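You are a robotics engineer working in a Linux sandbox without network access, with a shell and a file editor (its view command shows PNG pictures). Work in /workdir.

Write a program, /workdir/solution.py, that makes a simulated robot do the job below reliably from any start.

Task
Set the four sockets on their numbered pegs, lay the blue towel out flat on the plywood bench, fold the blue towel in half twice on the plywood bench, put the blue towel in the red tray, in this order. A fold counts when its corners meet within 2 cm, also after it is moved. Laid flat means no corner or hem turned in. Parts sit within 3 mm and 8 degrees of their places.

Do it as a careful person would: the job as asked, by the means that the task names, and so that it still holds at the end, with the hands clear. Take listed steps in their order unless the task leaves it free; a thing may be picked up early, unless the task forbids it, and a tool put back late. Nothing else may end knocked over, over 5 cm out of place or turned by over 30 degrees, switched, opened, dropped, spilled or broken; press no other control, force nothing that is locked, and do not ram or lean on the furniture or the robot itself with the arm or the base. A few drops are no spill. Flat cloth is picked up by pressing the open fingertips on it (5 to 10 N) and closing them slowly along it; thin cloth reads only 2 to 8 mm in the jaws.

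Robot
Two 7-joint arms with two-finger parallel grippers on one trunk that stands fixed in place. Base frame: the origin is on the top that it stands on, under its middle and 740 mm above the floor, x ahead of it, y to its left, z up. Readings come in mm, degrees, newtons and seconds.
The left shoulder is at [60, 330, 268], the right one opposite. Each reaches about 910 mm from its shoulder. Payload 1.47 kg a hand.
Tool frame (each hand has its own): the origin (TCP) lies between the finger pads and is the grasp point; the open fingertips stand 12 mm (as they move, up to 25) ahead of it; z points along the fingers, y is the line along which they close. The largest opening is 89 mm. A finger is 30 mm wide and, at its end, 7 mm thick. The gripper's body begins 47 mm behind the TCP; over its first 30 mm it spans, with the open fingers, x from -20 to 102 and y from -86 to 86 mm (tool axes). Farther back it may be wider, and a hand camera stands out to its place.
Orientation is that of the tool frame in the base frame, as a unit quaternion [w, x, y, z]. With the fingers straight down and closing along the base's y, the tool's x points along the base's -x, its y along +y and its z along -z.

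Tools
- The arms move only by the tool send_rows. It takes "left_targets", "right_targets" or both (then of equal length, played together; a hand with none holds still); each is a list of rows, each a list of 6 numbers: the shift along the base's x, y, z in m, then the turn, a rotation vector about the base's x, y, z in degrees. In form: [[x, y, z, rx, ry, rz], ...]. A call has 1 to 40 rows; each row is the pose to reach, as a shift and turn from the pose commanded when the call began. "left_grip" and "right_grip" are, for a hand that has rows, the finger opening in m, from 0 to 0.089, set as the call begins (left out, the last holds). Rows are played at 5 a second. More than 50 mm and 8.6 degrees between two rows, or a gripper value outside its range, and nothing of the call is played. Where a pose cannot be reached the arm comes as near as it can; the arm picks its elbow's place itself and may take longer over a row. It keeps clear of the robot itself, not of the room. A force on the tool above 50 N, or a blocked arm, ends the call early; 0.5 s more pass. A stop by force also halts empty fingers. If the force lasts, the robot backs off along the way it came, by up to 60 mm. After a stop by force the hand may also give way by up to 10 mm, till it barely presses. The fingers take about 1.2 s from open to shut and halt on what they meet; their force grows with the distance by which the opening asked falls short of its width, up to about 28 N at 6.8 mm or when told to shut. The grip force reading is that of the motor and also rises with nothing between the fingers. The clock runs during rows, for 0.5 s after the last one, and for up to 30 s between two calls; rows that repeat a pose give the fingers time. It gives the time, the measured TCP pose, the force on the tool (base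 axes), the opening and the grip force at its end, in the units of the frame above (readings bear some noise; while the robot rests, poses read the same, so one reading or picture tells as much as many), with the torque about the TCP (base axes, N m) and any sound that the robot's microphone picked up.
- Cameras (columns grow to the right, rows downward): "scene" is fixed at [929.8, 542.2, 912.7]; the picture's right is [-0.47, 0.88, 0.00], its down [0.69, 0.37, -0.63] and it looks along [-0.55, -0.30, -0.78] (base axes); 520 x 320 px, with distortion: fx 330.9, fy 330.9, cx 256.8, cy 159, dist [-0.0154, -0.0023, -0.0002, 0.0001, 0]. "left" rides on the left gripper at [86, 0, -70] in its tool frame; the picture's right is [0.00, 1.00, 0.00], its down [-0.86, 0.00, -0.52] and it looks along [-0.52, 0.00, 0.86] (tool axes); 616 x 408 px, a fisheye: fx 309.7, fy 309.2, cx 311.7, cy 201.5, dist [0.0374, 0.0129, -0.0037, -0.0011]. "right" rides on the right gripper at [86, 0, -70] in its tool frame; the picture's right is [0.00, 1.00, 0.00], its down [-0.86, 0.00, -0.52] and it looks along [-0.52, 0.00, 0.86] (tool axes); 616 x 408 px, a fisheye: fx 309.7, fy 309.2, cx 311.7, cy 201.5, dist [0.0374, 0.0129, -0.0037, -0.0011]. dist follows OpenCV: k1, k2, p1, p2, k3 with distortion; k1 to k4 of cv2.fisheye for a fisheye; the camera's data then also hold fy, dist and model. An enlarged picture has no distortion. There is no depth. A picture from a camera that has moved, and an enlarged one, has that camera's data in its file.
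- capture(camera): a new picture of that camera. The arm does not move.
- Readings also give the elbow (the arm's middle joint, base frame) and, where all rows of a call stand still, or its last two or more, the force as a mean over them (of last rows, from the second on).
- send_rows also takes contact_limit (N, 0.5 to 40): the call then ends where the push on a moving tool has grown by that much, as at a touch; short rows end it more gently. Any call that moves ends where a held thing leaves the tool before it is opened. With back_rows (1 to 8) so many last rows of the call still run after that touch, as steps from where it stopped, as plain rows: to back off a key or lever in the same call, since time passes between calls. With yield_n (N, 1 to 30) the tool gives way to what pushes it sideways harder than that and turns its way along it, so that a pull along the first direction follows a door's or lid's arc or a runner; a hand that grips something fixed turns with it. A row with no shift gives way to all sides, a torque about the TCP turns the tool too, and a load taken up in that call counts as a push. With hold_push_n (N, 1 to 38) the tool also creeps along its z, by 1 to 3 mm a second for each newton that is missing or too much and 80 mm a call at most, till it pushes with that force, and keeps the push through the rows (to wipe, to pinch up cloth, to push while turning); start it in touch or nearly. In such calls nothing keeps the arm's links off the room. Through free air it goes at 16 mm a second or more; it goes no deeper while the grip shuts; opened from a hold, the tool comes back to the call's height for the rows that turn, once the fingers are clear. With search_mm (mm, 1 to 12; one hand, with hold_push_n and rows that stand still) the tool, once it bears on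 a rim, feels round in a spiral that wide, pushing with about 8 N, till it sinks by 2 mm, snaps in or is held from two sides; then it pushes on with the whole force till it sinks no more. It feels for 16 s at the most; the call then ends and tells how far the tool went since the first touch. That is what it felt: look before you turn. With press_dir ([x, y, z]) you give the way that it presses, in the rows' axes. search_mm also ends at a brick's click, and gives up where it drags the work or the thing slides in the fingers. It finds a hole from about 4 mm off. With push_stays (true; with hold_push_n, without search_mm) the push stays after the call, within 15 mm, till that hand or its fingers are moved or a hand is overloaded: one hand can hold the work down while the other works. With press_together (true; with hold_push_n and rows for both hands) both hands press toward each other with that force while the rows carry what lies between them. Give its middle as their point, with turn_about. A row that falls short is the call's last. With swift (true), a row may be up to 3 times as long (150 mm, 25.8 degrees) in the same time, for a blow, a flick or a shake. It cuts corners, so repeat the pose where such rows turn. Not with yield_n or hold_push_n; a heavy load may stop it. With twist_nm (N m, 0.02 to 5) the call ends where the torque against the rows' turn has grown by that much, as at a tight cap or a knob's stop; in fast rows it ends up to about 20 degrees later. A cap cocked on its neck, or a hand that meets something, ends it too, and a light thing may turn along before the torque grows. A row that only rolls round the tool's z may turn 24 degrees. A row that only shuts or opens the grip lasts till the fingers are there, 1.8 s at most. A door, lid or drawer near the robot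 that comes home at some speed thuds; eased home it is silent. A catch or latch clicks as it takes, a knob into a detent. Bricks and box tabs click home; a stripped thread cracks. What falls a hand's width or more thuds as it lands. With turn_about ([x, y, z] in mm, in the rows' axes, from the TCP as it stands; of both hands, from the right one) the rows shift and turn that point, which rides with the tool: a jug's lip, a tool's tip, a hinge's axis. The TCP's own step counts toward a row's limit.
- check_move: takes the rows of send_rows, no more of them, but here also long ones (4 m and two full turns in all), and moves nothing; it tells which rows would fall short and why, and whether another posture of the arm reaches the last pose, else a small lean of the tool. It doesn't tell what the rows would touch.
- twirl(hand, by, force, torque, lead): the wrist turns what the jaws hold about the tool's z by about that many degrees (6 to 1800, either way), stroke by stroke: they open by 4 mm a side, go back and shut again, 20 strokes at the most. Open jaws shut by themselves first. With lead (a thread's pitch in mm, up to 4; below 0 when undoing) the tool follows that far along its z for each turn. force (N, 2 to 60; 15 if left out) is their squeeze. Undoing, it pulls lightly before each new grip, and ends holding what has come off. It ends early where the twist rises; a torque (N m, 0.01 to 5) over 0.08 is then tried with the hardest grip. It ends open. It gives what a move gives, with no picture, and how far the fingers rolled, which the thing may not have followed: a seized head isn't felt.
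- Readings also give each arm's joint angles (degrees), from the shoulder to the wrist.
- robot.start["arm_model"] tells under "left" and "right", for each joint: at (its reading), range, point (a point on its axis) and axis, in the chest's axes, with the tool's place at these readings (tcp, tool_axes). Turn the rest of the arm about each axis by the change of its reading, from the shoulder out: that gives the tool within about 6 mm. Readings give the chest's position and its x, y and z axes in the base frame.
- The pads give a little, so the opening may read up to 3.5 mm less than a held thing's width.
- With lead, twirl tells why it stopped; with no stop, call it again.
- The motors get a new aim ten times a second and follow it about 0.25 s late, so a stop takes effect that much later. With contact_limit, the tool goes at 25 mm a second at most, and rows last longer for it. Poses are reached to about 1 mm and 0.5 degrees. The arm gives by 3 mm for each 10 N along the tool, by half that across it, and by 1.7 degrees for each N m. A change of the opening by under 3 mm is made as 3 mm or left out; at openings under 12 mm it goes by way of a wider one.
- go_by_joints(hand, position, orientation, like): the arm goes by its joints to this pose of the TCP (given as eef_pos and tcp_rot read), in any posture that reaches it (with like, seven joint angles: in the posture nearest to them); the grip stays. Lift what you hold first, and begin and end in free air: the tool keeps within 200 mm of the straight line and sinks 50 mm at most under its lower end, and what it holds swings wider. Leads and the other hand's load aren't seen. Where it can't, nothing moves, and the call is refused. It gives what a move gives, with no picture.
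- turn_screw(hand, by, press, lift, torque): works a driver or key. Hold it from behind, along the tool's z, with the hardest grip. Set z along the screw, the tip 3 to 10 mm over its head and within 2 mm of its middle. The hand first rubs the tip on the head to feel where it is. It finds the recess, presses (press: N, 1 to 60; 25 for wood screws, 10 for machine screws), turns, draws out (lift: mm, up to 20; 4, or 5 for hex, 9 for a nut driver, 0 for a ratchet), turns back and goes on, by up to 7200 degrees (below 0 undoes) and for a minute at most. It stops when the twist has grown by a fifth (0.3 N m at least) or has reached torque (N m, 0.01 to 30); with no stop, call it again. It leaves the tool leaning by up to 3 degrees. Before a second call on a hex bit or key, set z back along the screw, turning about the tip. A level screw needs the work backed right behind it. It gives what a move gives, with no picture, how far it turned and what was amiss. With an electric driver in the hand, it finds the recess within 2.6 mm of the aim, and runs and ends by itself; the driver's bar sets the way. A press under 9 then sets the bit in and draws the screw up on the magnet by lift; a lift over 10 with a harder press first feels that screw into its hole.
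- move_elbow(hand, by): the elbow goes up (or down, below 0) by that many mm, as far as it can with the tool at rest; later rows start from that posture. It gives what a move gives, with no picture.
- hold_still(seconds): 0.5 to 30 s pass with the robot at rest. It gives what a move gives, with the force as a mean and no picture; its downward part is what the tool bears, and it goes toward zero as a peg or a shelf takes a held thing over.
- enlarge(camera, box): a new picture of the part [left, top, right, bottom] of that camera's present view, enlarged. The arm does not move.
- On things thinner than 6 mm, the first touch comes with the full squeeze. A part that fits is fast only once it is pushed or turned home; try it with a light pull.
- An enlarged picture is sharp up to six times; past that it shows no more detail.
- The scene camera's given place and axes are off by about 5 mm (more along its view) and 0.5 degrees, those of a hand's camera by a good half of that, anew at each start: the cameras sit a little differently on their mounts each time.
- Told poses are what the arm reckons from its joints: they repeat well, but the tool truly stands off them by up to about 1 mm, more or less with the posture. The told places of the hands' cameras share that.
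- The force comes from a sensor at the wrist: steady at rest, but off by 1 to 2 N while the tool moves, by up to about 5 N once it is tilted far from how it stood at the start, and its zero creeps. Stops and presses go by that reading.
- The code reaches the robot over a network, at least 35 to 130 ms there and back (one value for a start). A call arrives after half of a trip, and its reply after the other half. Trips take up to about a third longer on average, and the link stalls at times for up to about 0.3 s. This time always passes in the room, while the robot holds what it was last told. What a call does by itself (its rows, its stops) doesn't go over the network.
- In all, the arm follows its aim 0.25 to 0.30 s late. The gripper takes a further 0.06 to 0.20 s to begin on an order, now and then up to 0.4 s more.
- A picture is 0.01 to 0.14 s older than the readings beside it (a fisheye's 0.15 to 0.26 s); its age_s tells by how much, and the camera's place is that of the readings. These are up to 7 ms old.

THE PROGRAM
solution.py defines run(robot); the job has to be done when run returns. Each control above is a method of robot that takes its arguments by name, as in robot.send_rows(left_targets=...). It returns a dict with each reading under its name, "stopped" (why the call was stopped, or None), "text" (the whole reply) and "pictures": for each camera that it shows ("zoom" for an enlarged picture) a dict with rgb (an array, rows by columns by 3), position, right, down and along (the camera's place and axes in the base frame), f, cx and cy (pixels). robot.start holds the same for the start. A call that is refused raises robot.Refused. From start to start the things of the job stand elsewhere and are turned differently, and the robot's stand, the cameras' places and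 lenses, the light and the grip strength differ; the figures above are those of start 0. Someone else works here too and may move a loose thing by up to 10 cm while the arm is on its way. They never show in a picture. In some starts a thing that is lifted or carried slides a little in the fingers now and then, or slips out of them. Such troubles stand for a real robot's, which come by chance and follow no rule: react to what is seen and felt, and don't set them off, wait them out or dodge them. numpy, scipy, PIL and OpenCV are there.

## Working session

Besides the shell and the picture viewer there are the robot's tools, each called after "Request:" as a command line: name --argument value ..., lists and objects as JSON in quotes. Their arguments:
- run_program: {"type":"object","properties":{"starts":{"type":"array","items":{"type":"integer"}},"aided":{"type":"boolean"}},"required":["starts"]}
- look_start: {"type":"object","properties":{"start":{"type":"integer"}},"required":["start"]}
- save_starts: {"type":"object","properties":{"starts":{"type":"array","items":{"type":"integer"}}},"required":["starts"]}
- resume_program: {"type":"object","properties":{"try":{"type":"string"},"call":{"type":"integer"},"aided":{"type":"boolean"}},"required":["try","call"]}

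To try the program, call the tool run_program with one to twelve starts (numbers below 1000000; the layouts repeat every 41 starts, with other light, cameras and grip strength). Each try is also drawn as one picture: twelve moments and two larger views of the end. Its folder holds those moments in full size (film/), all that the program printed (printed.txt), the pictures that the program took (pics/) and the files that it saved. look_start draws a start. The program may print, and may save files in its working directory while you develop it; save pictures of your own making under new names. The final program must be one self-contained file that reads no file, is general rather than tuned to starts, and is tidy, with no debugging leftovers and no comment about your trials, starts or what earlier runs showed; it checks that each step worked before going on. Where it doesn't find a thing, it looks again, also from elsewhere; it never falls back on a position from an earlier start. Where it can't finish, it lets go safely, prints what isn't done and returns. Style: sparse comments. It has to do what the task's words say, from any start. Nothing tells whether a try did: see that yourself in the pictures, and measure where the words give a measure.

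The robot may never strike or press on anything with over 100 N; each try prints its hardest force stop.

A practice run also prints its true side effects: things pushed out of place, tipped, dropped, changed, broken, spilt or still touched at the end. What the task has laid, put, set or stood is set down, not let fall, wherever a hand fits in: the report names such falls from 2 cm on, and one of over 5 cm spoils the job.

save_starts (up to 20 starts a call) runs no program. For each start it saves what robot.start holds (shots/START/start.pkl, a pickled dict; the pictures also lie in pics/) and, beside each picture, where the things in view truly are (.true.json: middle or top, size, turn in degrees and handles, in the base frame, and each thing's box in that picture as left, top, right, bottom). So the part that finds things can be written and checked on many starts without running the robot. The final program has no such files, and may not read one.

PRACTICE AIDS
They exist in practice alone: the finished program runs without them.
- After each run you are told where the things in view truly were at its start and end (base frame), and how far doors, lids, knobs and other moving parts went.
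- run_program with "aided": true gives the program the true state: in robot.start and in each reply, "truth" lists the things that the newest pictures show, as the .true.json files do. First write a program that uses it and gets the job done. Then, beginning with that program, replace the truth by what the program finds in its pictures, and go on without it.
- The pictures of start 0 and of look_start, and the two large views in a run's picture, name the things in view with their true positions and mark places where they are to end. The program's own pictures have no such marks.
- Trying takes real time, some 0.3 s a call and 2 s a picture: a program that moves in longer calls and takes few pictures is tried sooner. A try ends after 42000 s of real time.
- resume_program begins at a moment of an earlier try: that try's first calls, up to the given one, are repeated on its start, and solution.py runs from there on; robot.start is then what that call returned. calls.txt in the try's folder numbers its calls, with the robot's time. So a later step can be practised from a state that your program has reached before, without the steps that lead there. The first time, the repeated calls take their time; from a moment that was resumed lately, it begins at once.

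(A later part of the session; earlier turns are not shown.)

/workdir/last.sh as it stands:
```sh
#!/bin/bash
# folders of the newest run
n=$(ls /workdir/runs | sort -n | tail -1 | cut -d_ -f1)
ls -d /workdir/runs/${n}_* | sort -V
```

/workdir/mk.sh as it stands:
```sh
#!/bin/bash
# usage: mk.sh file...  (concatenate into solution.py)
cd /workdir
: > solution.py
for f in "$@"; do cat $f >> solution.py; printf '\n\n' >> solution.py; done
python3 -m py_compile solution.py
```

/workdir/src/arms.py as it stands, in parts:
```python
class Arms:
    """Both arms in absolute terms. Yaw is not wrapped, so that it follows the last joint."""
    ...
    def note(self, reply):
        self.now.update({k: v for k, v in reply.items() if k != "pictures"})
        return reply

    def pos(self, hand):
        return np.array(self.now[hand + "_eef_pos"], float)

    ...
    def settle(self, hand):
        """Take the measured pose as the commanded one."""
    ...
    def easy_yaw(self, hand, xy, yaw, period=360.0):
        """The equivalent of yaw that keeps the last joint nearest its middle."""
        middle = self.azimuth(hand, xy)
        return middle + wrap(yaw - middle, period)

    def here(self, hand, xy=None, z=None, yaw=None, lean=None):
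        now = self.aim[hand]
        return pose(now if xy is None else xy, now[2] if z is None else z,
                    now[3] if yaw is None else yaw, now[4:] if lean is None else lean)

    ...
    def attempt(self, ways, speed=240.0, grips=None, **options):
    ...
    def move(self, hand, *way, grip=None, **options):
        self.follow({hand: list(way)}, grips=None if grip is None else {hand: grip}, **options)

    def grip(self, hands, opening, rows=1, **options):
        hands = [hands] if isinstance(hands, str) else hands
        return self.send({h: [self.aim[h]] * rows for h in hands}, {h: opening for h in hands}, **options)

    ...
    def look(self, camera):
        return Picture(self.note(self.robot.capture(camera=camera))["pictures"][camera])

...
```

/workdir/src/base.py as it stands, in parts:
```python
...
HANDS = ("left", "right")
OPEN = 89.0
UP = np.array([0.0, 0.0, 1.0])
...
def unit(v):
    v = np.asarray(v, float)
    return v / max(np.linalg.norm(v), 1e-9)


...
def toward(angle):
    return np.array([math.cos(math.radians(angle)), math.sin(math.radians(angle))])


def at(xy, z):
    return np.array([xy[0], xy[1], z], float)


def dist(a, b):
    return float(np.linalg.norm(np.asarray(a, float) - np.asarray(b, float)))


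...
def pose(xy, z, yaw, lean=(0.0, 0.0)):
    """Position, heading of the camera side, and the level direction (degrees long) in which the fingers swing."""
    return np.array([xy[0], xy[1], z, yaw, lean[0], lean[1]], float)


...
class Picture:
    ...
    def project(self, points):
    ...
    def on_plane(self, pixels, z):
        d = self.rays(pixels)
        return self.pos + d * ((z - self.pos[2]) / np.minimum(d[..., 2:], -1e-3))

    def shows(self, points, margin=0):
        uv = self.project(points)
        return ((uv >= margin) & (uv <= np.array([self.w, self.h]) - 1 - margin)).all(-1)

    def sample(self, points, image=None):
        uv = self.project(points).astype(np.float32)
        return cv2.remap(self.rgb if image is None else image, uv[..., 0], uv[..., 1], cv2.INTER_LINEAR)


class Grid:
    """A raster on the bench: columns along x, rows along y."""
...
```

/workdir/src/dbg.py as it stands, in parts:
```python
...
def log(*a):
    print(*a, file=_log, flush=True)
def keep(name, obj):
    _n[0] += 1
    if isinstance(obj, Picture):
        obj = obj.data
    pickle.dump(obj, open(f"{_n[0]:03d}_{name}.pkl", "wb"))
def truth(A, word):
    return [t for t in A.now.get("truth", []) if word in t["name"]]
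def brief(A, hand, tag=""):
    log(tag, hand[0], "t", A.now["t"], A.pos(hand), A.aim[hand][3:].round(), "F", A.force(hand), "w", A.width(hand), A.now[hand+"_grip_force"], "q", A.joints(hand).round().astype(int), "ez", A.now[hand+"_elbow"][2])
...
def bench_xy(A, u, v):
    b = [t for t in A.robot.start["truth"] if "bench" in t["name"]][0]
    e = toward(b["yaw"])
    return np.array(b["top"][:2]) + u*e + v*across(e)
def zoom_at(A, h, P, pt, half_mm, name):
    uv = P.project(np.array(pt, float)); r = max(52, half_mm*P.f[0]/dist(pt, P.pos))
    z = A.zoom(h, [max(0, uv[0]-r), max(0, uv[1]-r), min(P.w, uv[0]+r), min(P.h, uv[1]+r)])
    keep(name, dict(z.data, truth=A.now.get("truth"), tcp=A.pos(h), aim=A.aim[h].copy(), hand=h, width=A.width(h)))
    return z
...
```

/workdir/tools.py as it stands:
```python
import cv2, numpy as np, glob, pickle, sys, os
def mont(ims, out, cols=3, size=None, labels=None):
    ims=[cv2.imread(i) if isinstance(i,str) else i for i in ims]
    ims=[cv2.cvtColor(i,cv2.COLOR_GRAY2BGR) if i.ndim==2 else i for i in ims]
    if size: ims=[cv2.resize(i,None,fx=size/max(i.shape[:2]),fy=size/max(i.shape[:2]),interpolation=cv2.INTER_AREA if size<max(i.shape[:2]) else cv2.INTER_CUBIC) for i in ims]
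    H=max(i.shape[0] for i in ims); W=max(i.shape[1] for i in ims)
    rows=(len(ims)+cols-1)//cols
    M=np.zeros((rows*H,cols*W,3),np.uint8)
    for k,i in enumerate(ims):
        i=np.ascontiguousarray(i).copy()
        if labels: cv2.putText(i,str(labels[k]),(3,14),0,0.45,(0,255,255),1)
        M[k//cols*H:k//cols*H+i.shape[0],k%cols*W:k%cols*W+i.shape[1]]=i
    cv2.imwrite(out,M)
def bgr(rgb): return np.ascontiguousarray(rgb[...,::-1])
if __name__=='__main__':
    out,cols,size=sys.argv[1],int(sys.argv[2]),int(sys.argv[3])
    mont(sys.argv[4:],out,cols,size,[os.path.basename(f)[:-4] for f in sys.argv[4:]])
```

```bash
cd /workdir; d=$(./last.sh); cat $d/log.txt; python3 tools.py tmp/a.png 4 450 $d/pics/*zoom.png
```

```text
[ 353.1 -320.   141.7    0.     0.     0. ]
None
 r t 7.5 [ 353.1 -320.   141.4] [0. 0. 0.] F [-0.2 -0.5  0.3] w 88.9 0.1 q [ 28 -32 -26 158 -17  52  16] ez 542.0
[ 351.4 -339.7  124.6  -60.     0.    -0. ]
None
 r t 10.9 [ 351.2 -339.9  124.9] [-60.   0.  -0.] F [-0.2  0.1  0.2] w 88.9 0.1 q [ 12 -28 -15 160  -9  47  65] ez 551.0
[ 340.  -297.2  124.6   90.     0.     0. ]
None
 r t 16.4 [ 340.2 -297.3  124.4] [90.  0.  0.] F [ 0.1 -0.3 -0.3] w 88.9 0.1 q [ 50 -39 -45 160 -34  54 -57] ez 518.9
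[ 325.9 -327.   117.2  130.    -9.6   11.5]
None
 r t 19.6 [ 325.3 -326.9  116.6] [130. -10.  11.] F [-0.1 -0.2 -0.2] w 88.9 0.0 q [  60  -52  -68  155  -38   68 -102] ez 463.1
[ 222.1 -311.5  167.4  170.    -0.     0. ]
right hand out of reach, approached as far as the arm can
 r t 24.0 [ 221.8 -312.2  199.3] [170.  -0.   0.] F [ 0.3 -0.2 -0.2] w 88.9 0.0 q [   8  -72   -1  168   -1   83 -162] ez 410.1
[ 378.5 -325.    94.2  170.   -24.6    4.3]
None
 r t 26.9 [ 379.1 -325.    94.4] [170. -25.   4.] F [-0.3  0.1 -0.1] w 88.9 0.0 q [  14    3  -16  136    5   66 -175] ez 557.9
```

View /workdir/tmp/a.png

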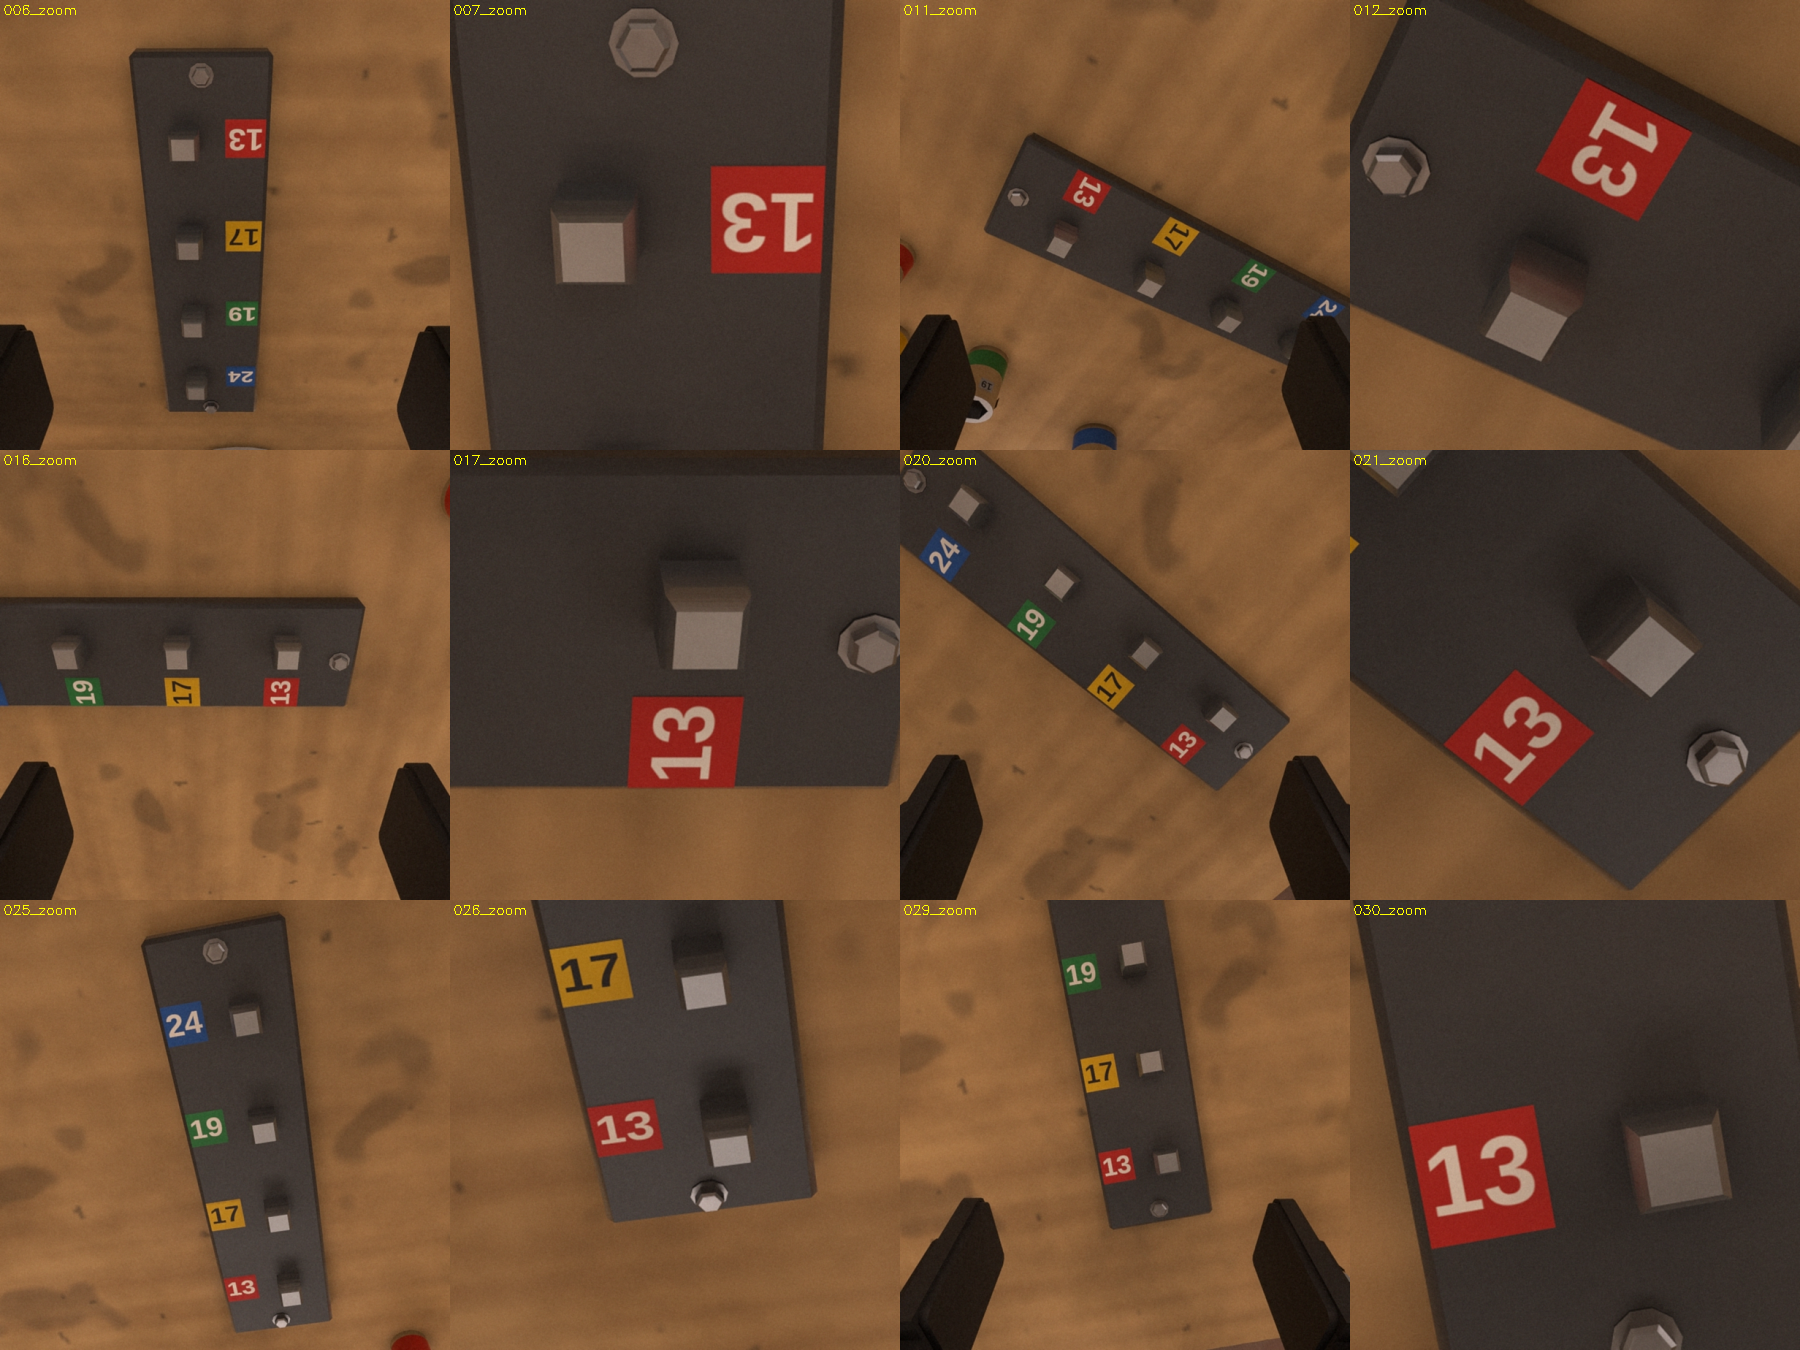

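```bash
cd /workdir; cat > src/edges.py <<'EOF'
def edge_hits(picture, image, points, along, inward, span, signed=True):
    """Searches across each model edge for the steepest step in image (rising toward the inside if signed).

    Gives the pixel found, the edge's normal in the picture and the step's height."""
    uv = picture.project(points)
    tangent = picture.project(points + 0.1 * along) - uv
    tangent /= np.maximum(np.linalg.norm(tangent, axis=1, keepdims=True), 1e-9)
    normal = tangent[:, ::-1] * [-1, 1]
    normal *= np.where(((picture.project(points + 0.1 * inward) - uv) * normal).sum(1) < 0, -1, 1)[:, None]
    scale = picture.f[0] / np.linalg.norm(points - picture.pos, axis=1).mean()
    steps = np.arange(-int(span * scale) - 3, int(span * scale) + 4)
    profile = 0
    for side in (-2, -1, 0, 1, 2):
        spots = (uv[:, None] + steps[None, :, None] * normal[:, None] + side * tangent[:, None]).astype(np.float32)
        profile = profile + cv2.remap(image, spots[..., 0], spots[..., 1], cv2.INTER_LINEAR) / 5
    slope = ndimage.gaussian_filter1d(profile, 1.0, axis=1, order=1, mode="nearest")
    if not signed:
        slope = np.abs(slope)
    best = 1 + np.argmax(slope[:, 1:-1] * (1 - 0.3 * (steps[1:-1] / steps[-1]) ** 2), axis=1)
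    a, b, c = (slope[np.arange(len(uv)), best + i] for i in (-1, 0, 1))
    offset = steps[best] + np.clip((a - c) / np.minimum(2 * (a - 2 * b + c), -1e-6), -0.5, 0.5)
    return uv + offset[:, None] * normal, normal, np.maximum(b, 0) * picture.shows(points, steps[-1])


def outline(corners, count, trim=0.15, sides=None):
    """Points on the sides of a level polygon that runs counter-clockwise, with each side's direction."""
    corners = np.asarray(corners, float)
    points, along = [], []
    for i in range(len(corners)) if sides is None else sides:
        a, b = corners[i], corners[(i + 1) % len(corners)]
        points += [a + t * (b - a) for t in np.linspace(trim, 1 - trim, count)]
        along += [unit(b - a)] * count
    along = np.array(along)
    return np.array(points), along, np.cross(UP, along)


def square(centre, side, z):
    return [at(np.asarray(centre) + side / 2 * np.array(d), z) for d in ((1, -1), (1, 1), (-1, 1), (-1, -1))]
EOF
cat > t_rail.py <<'EOF'
import sys,pickle,json,glob
exec(open('src/base.py').read()); exec(open('src/edges.py').read())
from tools import *
np.set_printoptions(suppress=True,precision=2,linewidth=200)
fs=sorted(glob.glob('runs/013_start13/*_rail.pkl')+glob.glob('runs/013_start13/*_peg.pkl'))
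D=[pickle.load(open(f,'rb')) for f in fs]
ims=[]
for d in D[::2]:
    P=Picture(d); G=Grid([290,-320],[130,45],0.5)
    ims.append(bgr(P.sample(G.points(10)))[::-1])
mont(ims,'tmp/a.png',2)
EOF
python3 t_rail.py
```

```text
(no output)
```

View /workdir/tmp/a.png

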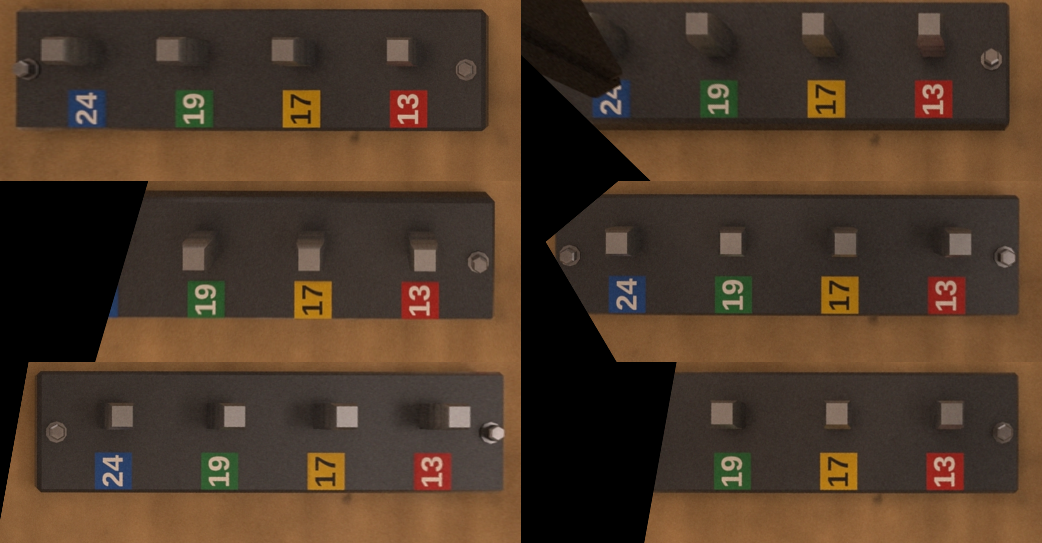

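```bash
cd /workdir; cat > t_rail.py <<'EOF'
import sys,pickle,json,glob,copy
exec(open('src/base.py').read()); exec(open('src/edges.py').read())
from tools import *
np.set_printoptions(suppress=True,precision=2,linewidth=200)
fs=sorted(glob.glob('runs/013_start13/*_rail.pkl')+glob.glob('runs/013_start13/*_peg.pkl'))
D=[pickle.load(open(f,'rb')) for f in fs]
Ps=[Picture(d) for d in D]
def corr(P,c):
    Q=copy.copy(P); Q.pos=P.pos+c[:3]@P.axes; Q.axes=Rotation.from_rotvec(c[3:6],degrees=True).as_matrix().T@P.axes; return Q
def hue_masks(rgb):
    h=cv2.cvtColor(rgb,cv2.COLOR_RGB2HSV).astype(int); H,S,V=h[...,0],h[...,1],h[...,2]
    return [((H<5)|(H>172))&(S>160),(H>16)&(H<28)&(S>200),(H>45)&(H<85)&(S>90),(H>100)&(H<125)&(S>110)]
def chroma(rgb):
    f=rgb.astype(np.float32); return f.max(2)-f.min(2)
# g: x,y,yaw,ztop,pitch,lsize,loff,psize,pz
def model(g):
    R=Rotation.from_euler('z',g[2],degrees=True)
    out=[]
    for k in range(4):
        x=(1.5-k)*g[4]
        for kind,(c,s,z,sides) in enumerate((((x,-g[6]),g[5],g[3],(0,1,2)),((x,0),g[7],g[8],None))):
            p,a,i=outline(square(c,s,z),6,0.15,sides)
            out.append((kind,k,R.apply(p)+[g[0],g[1],0],R.apply(a),R.apply(i)))
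    return out
obs=[]
for P in Ps[::2]:
    for k,m in enumerate(hue_masks(P.rgb)):
        n,l,st,ce=cv2.connectedComponentsWithStats(m.astype(np.uint8))
        for j in range(1,n):
            w=P.on_plane(st[j,:2]+st[j,2:4]/2-.5,10)
            if st[j,4]>500 and dist(w[:2],(295+(1.5-k)*54,-340))<20 and P.shows(w,40): obs.append((P,k,st[j,:2]+st[j,2:4]/2-.5))
print(len(obs))
def r0(x): return np.concatenate([corr(P,x[:6]).project(np.array([x[6]+(1.5-k)*x[8],x[7],10.]))-uv for P,k,uv in obs]+[x[3:6]*3])
x=optimize.least_squares(r0,np.r_[np.zeros(6),295,-340,54],loss='soft_l1').x; print(x)
x=np.r_[x[:6],x[6],x[7]+25,0,10,x[8],18,25,10,24]
for span in (2.5,1.5,0.8,0.5):
    hits=[]
    for pi,P in enumerate(Ps):
        Q=corr(P,x[:6]); ims=[chroma(P.rgb),P.rgb.astype(np.float32).min(2)]
        for mi,(kind,k,p,a,i) in enumerate(model(x[6:])):
            uv,n,w=edge_hits(Q,ims[kind],p,a,i,span)
            if (w>2).any(): hits.append((pi,mi,uv,n,(w>2)*dist(p[0],Q.pos)/Q.f[0]))
    def res(x):
        M=model(x[6:]); Q=[corr(P,x[:6]) for P in Ps]
        return np.concatenate([((Q[pi].project(M[mi][2])-uv)*n).sum(1)*w for pi,mi,uv,n,w in hits])
    f=optimize.least_squares(res,x,loss='cauchy',f_scale=0.15); x=f.x; print(x,np.median(np.abs(f.fun[f.fun!=0])))
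ims=[]
for P in Ps:
    Q=corr(P,x[:6]); im=bgr(P.rgb)
    for m in model(x[6:]):
        for uv in Q.project(m[2]): cv2.circle(im,tuple(uv.round().astype(int).clip(-9,999).tolist()),1,(255,255,0),-1)
    ims.append(im)
mont(ims[:8],'tmp/a.png',4,450)
EOF
python3 t_rail.py
```

```text
21
[  -0.59   -2.34    5.16    0.45    0.05   -0.12  290.3  -328.65   51.56]
[  -0.24   -2.44    1.      0.14   -0.04   -0.22  290.39 -301.73    0.08   13.38   51.91   17.94   26.98    9.64   26.92] 0.0866056767317954
[  -0.2    -2.42    0.77    0.13   -0.06   -0.27  290.37 -301.74    0.12   13.46   51.94   17.95   26.99    9.65   27.  ] 0.0808367417425857
[  -0.19   -2.43    0.71    0.13   -0.06   -0.29  290.36 -301.74    0.13   13.48   51.94   17.95   27.      9.65   27.02] 0.08043999474300281
[  -0.19   -2.43    0.71    0.13   -0.06   -0.29  290.36 -301.74    0.14   13.48   51.94   17.95   27.      9.65   27.02] 0.08125020988900929
```

View /workdir/tmp/a.png

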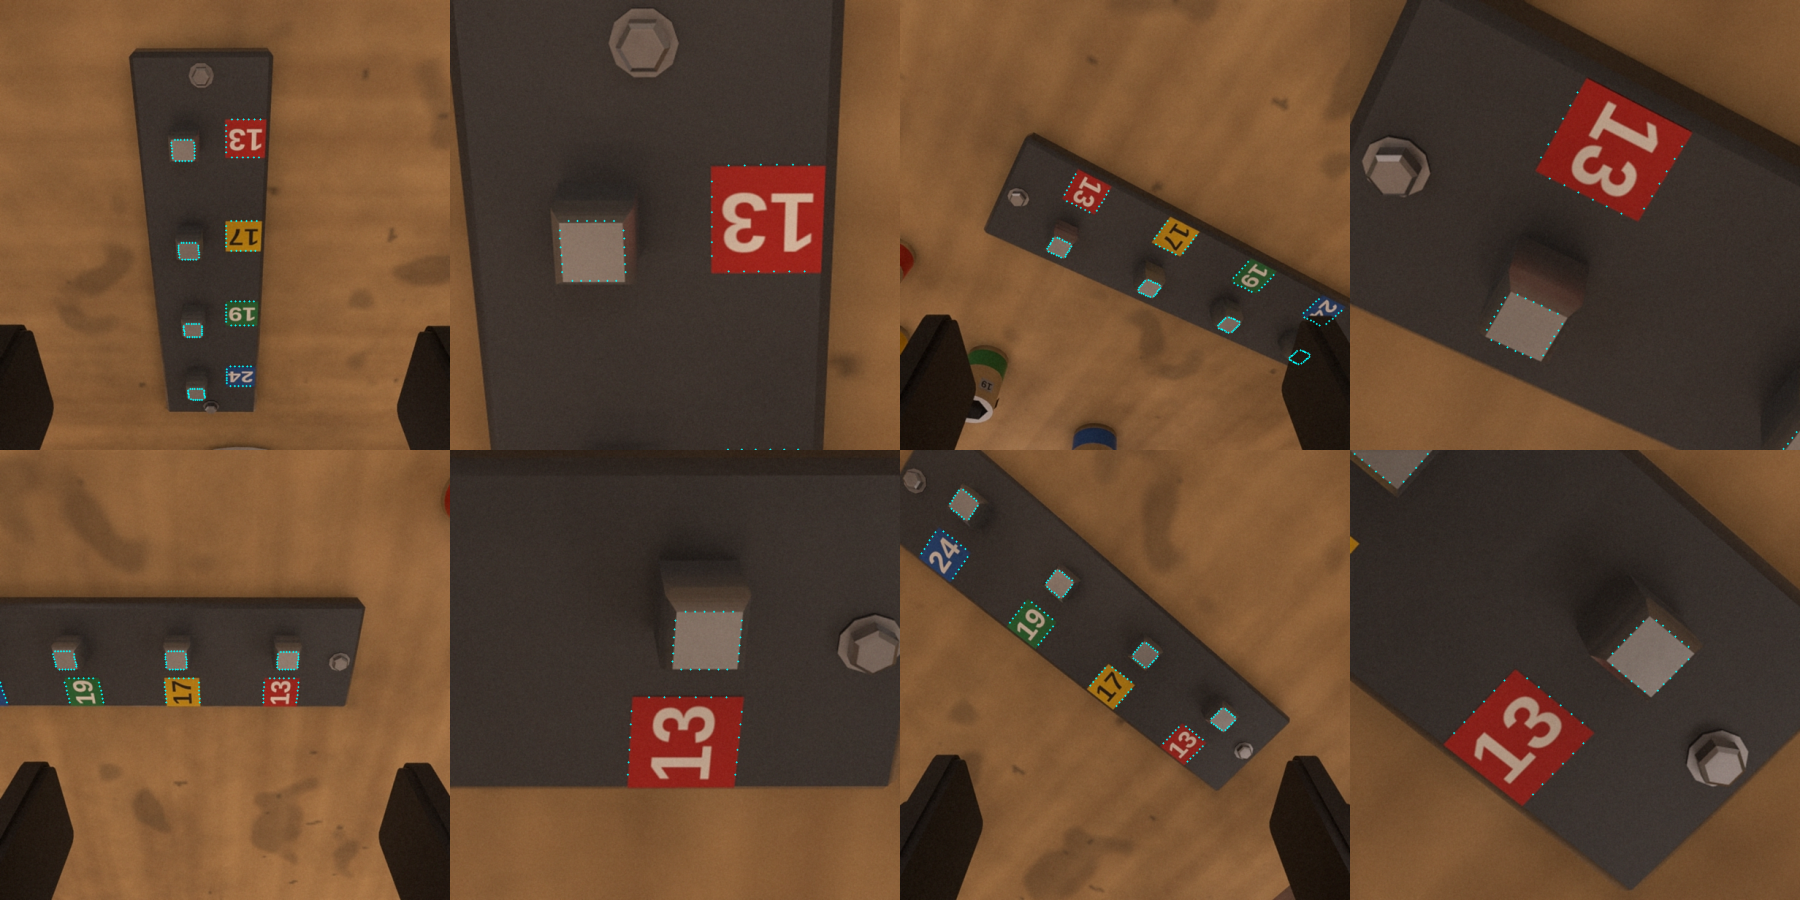

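```bash
cd /workdir; cat >> t_rail.py <<'EOF'
# per picture pose free
H=[]
x0=x.copy()
C=np.tile(x[:6],(len(Ps),1)); g=x[6:].copy(); g[3]=12; g[8]=25
for span in (3,2.5,1.5,0.8,0.5):
    hits=[]
    for pi,P in enumerate(Ps):
        Q=corr(P,C[pi]); ims=[chroma(P.rgb),P.rgb.astype(np.float32).min(2)]
        for mi,(kind,k,p,a,i) in enumerate(model(g)):
            uv,n,w=edge_hits(Q,ims[kind],p,a,i,span)
            if (w>2).any(): hits.append((pi,mi,uv,n,(w>2)*dist(p[0],Q.pos)/Q.f[0]))
    def res(y):
        gg=np.r_[g[:5],y[:4]]; gg[4]=52; M=model(gg); CC=y[4:].reshape(-1,6); Q=[corr(P,CC[i]) for i,P in enumerate(Ps)]
        return np.concatenate([((Q[pi].project(M[mi][2])-uv)*n).sum(1)*w for pi,mi,uv,n,w in hits]+[(CC[:,3:]-x0[3:6]).ravel()*0.5,(CC[:,:3]-x0[:3]).ravel()*0.02])
    f=optimize.least_squares(res,np.r_[g[5:],C.ravel()],loss='cauchy',f_scale=0.15); g[5:]=f.x[:4]; g[4]=52; C=f.x[4:].reshape(-1,6); print(g,np.median(np.abs(f.fun[f.fun!=0])))
print(C)
for P,c in zip(Ps,C): print(c[:3]@P.axes, P.data['age_s'])
EOF
python3 t_rail.py | tail -26
```

```text
[ 290.36 -301.74    0.14   12.     52.     18.     27.04    9.66   25.55] 0.029391577255964047
[ 290.36 -301.74    0.14   12.     52.     18.     27.04    9.66   25.55] 0.02944022062816076
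[[-0.07 -3.49  2.02  0.08 -0.05 -0.25]
 [ 0.05 -3.38  1.24  0.13 -0.11 -0.2 ]
 [ 0.17 -3.54  1.78  0.05 -0.17 -0.15]
 [-0.1  -3.39  1.71  0.1  -0.17 -0.22]
 [-0.66 -2.77  1.74  0.22  0.02 -0.3 ]
 [-0.29 -3.44  1.37  0.03 -0.05 -0.3 ]
 [-0.1  -2.6   1.84  0.2  -0.08 -0.28]
 [ 0.12 -2.86  1.66  0.15 -0.16 -0.34]
 [-0.35 -3.28  1.77  0.11 -0.03 -0.28]
 [ 0.08 -3.26  1.27  0.13 -0.12 -0.33]
 [ 0.37 -2.37  1.83  0.12 -0.1  -0.2 ]
 [-0.11 -2.75  1.23  0.16  0.03 -0.29]]
[ 1.94  0.07 -3.54] 0.187
[ 2.25 -0.05 -2.81] 0.193
[ 0.89 -1.9  -3.36] 0.209
[ 1.09 -1.69 -3.22] 0.182
[-0.66  1.47 -2.92] 0.209
[-0.29  2.24 -2.96] 0.182
[-1.35  1.45 -2.49] 0.199
[-1.38  1.83 -2.39] 0.195
[-1.94 -0.   -3.2 ] 0.207
[-2.1   0.47 -2.76] 0.19
[-2.06  0.75 -2.07] 0.2
[-2.58  0.35 -1.53] 0.197
```

```bash
cd /workdir; cat > exp/e8.py <<'EOF'
def run(robot):
    A = Arms(robot)
    L, R = HANDS
    A.move(L, A.here(L, [330, 400], z=300))
    h = R
    b = truth(A, "bench")[0]
    socks = truth(A, "socket")
    offs = [(0, 0, 0, 0), (1.2, 0, 0, 15), (0, 0, 5, 0), (1.5, 1.5, 0, 25)]
    for k, s in enumerate(socks):
        c = np.array(s["centre"][:2]); dia = s["size"][0]
        dx, dy, dyaw, pitch = offs[k]
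        yaw = A.easy_yaw(h, c, s["yaw"], 90)
        tilt = lambda xy, z, yaw: pose(xy, z, yaw, -pitch*toward(yaw))
        A.move(h, A.here(h, z=130), tilt(c, 130, yaw+20), tilt(c, 100, yaw+20), grip=OPEN)
        P = A.look(h); zoom_at(A, h, P, at(c, 20), 35, f"hover{k}")
        A.move(h, tilt(c, 90, yaw), tilt(c, 36, yaw), grip=dia+16)
        A.grip(h, 0); brief(A, h, "grasp")
        A.move(h, tilt(c, 100, yaw))
        P = A.look(h); zoom_at(A, h, P, A.pos(h)-[0,0,15], 35, f"held{k}")
        peg = bench_xy(A, -402, -140+(k-1.5)*52)
        yaw2 = A.easy_yaw(h, peg, b["yaw"], 90)
        A.move(h, tilt(peg, 100, yaw2), tilt(peg, 36+25+28, yaw2))
        P = A.look(h); keep(f"full{k}", P); zoom_at(A, h, P, A.pos(h)-[0,0,35], 60, f"over{k}")
        log(truth(A, "socket"))
        peg = peg + [dx, dy]; yaw2 += dyaw
        A.move(h, tilt(peg, 36+29, yaw2)); brief(A, h, "above")
        for z in (24, 22, 20, 18, 16, 14, 12, 10):
            r = A.attempt({h: [tilt(peg, 36+z, yaw2)]}, contact_limit=12); brief(A, h, f"z{z} {bool(r)}")
            if r: break
        if A.pos(h)[2] > 36+14:
            r = A.note(robot.send_rows(right_targets=[[0]*6]*3, hold_push_n=12, search_mm=4, press_dir=[0,0,-1])); A.settle(h); brief(A, h, "search"); log([(k, v) for k, v in r.items() if not k.startswith(("left_", "right_", "chest")) and k not in ("t", "text", "truth", "pictures")])
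        A.grip(h, dia+12)
        A.move(h, A.here(h, z=110))
        P = A.look(h); zoom_at(A, h, P, at(peg, 30), 35, f"set{k}")
        log([t for t in truth(A, "socket") if t["name"] == s["name"]], peg)
EOF
./mk.sh src/base.py src/arms.py src/dbg.py exp/e8.py
```

```text
(no output)
```

Request:
run_program --starts '[13,54,95]' --aided true

```text
start 13: the program crashed; ended at 14 s after 10 calls; force stops 0; side effects: none; picture: runs/014_start13/film.png
truly, at the start (base frame, mm): thirteen millimetre socket middle [444.0, -233.0, 19.0], turned 101.0 degrees; seventeen millimetre socket middle [431.0, -165.0, 19.0], turned -53.0 degrees; nineteen millimetre socket middle [367.0, -175.0, 19.0], turned -102.0 degrees; twenty-four millimetre socket middle [262.0, -132.0, 19.0], turned -151.0 degrees; blue towel middle [294.0, 134.0, 15.0], its own corners [[261.0, 77.0, 2.0], [385.0, 172.0, 1.0], [333.0, 204.0, 15.0], [176.0, 36.0, 1.0]], 25% lying open; plywood bench top [150.0, 100.0, 0.0], turned 90.0 degrees; red tray top [254.0, 539.0, 4.0], turned 78.0 degrees; red tray middle [254.0, 539.0, 15.0], turned 78.0 degrees
truly, at the end (base frame, mm): thirteen millimetre socket middle [307.0, -259.0, 12.0], turned 56.0 degrees; seventeen millimetre socket middle [431.0, -165.0, 19.0], turned -53.0 degrees; nineteen millimetre socket middle [367.0, -175.0, 19.0], turned -102.0 degrees; twenty-four millimetre socket middle [262.0, -132.0, 19.0], turned -151.0 degrees; blue towel middle [294.0, 134.0, 15.0], its own corners [[261.0, 77.0, 2.0], [385.0, 172.0, 1.0], [333.0, 204.0, 15.0], [176.0, 36.0, 1.0]], 25% lying open; plywood bench top [150.0, 100.0, 0.0], turned 90.0 degrees; red tray top [254.0, 539.0, 4.0], turned 78.0 degrees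; red tray middle [254.0, 539.0, 15.0], turned 78.0 degrees
Traceback (most recent call last):
  File "solution.py", line 352, in run
    A.move(h, tilt(peg, 100, yaw2), tilt(peg, 36+25+28, yaw2))
    ~~~~~~^^^^^^^^^^^^^^^^^^^^^^^^^^^^^^^^^^^^^^^^^^^^^^^^^^^^
  File "solution.py", line 269, in move
    self.follow({hand: list(way)}, grips=None if grip is None else {hand: grip}, **options)
    ~~~~~~~~~~~^^^^^^^^^^^^^^^^^^^^^^^^^^^^^^^^^^^^^^^^^^^^^^^^^^^^^^^^^^^^^^^^^^^^^^^^^^^^
  File "solution.py", line 266, in follow
    raise Trouble("a move was cut short: " + halt)
<run_path>.Trouble: a move was cut short: stopped in row 4 (right hand): the held thing left the tool; the commanded pose is now the measured one

start 54: the program crashed; ended at 13 s after 10 calls; force stops 0; side effects: none; picture: runs/014_start54/film.png
truly, at the start (base frame, mm): thirteen millimetre socket middle [444.0, -233.0, 19.0], turned 101.0 degrees; seventeen millimetre socket middle [431.0, -165.0, 19.0], turned -53.0 degrees; nineteen millimetre socket middle [367.0, -175.0, 19.0], turned -102.0 degrees; twenty-four millimetre socket middle [262.0, -132.0, 19.0], turned -151.0 degrees; blue towel middle [294.0, 134.0, 15.0], its own corners [[261.0, 77.0, 2.0], [385.0, 172.0, 1.0], [333.0, 204.0, 15.0], [176.0, 36.0, 1.0]], 25% lying open; plywood bench top [150.0, 100.0, 0.0], turned 90.0 degrees; red tray top [254.0, 539.0, 4.0], turned 78.0 degrees
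truly, at the end (base frame, mm): thirteen millimetre socket middle [412.0, -229.0, 12.0], turned 80.0 degrees; seventeen millimetre socket middle [431.0, -165.0, 19.0], turned -53.0 degrees; nineteen millimetre socket middle [367.0, -175.0, 19.0], turned -102.0 degrees; twenty-four millimetre socket middle [262.0, -132.0, 19.0], turned -151.0 degrees; blue towel middle [294.0, 134.0, 15.0], its own corners [[261.0, 77.0, 2.0], [385.0, 172.0, 1.0], [333.0, 204.0, 15.0], [176.0, 36.0, 1.0]], 25% lying open; plywood bench top [150.0, 100.0, 0.0], turned 90.0 degrees; red tray top [254.0, 539.0, 4.0], turned 78.0 degrees; red tray middle [254.0, 539.0, 15.0], turned 78.0 degrees
Traceback (most recent call last):
  File "solution.py", line 352, in run
    A.move(h, tilt(peg, 100, yaw2), tilt(peg, 36+25+28, yaw2))
    ~~~~~~^^^^^^^^^^^^^^^^^^^^^^^^^^^^^^^^^^^^^^^^^^^^^^^^^^^^
  File "solution.py", line 269, in move
    self.follow({hand: list(way)}, grips=None if grip is None else {hand: grip}, **options)
    ~~~~~~~~~~~^^^^^^^^^^^^^^^^^^^^^^^^^^^^^^^^^^^^^^^^^^^^^^^^^^^^^^^^^^^^^^^^^^^^^^^^^^^^
  File "solution.py", line 266, in follow
    raise Trouble("a move was cut short: " + halt)
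<run_path>.Trouble: a move was cut short: stopped in row 1 (right hand): the held thing left the tool; the commanded pose is now the measured one

start 95: the program ran to its end; ended at 108 s after 98 calls; force stops 0; side effects: none; picture: runs/014_start95/film.png
truly, at the start (base frame, mm): thirteen millimetre socket middle [444.0, -233.0, 19.0], turned 101.0 degrees; seventeen millimetre socket middle [431.0, -165.0, 19.0], turned -53.0 degrees; nineteen millimetre socket middle [367.0, -175.0, 19.0], turned -102.0 degrees; twenty-four millimetre socket middle [262.0, -132.0, 19.0], turned -151.0 degrees; blue towel middle [294.0, 134.0, 15.0], its own corners [[261.0, 77.0, 2.0], [385.0, 172.0, 1.0], [333.0, 204.0, 15.0], [176.0, 36.0, 1.0]], 25% lying open; plywood bench top [150.0, 100.0, 0.0], turned 90.0 degrees; red tray top [254.0, 539.0, 4.0], turned 78.0 degrees
truly, at the end (base frame, mm): thirteen millimetre socket middle [368.0, -302.0, 31.0], turned 90.0 degrees; seventeen millimetre socket middle [316.0, -302.0, 31.0], turned -89.0 degrees; nineteen millimetre socket middle [318.0, -148.0, 19.0], turned -102.0 degrees; twenty-four millimetre socket middle [212.0, -302.0, 31.0], turned 180.0 degrees; blue towel middle [294.0, 134.0, 15.0], its own corners [[261.0, 77.0, 2.0], [385.0, 172.0, 1.0], [333.0, 204.0, 15.0], [176.0, 36.0, 1.0]], 25% lying open; plywood bench top [150.0, 100.0, 0.0], turned 90.0 degrees; red tray top [254.0, 539.0, 4.0], turned 78.0 degrees; red tray middle [254.0, 539.0, 15.0], turned 78.0 degrees
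```

```bash
cd /workdir; d=$(./last.sh | head -1); cut -c1-330 $d/log.txt | grep -v "^\[{.*}, {" | sed 's/ q \[.*//'; python3 tools.py tmp/a.png 8 240 $(for d in $(./last.sh); do ls $d/pics/*zoom.png; done)
```

```text
grasp r t 11.0 [ 444.6 -233.3   35.6] [11.  0.  0.] F [ 0.1 -0.2 -0.1] w 22.6 25.6
```

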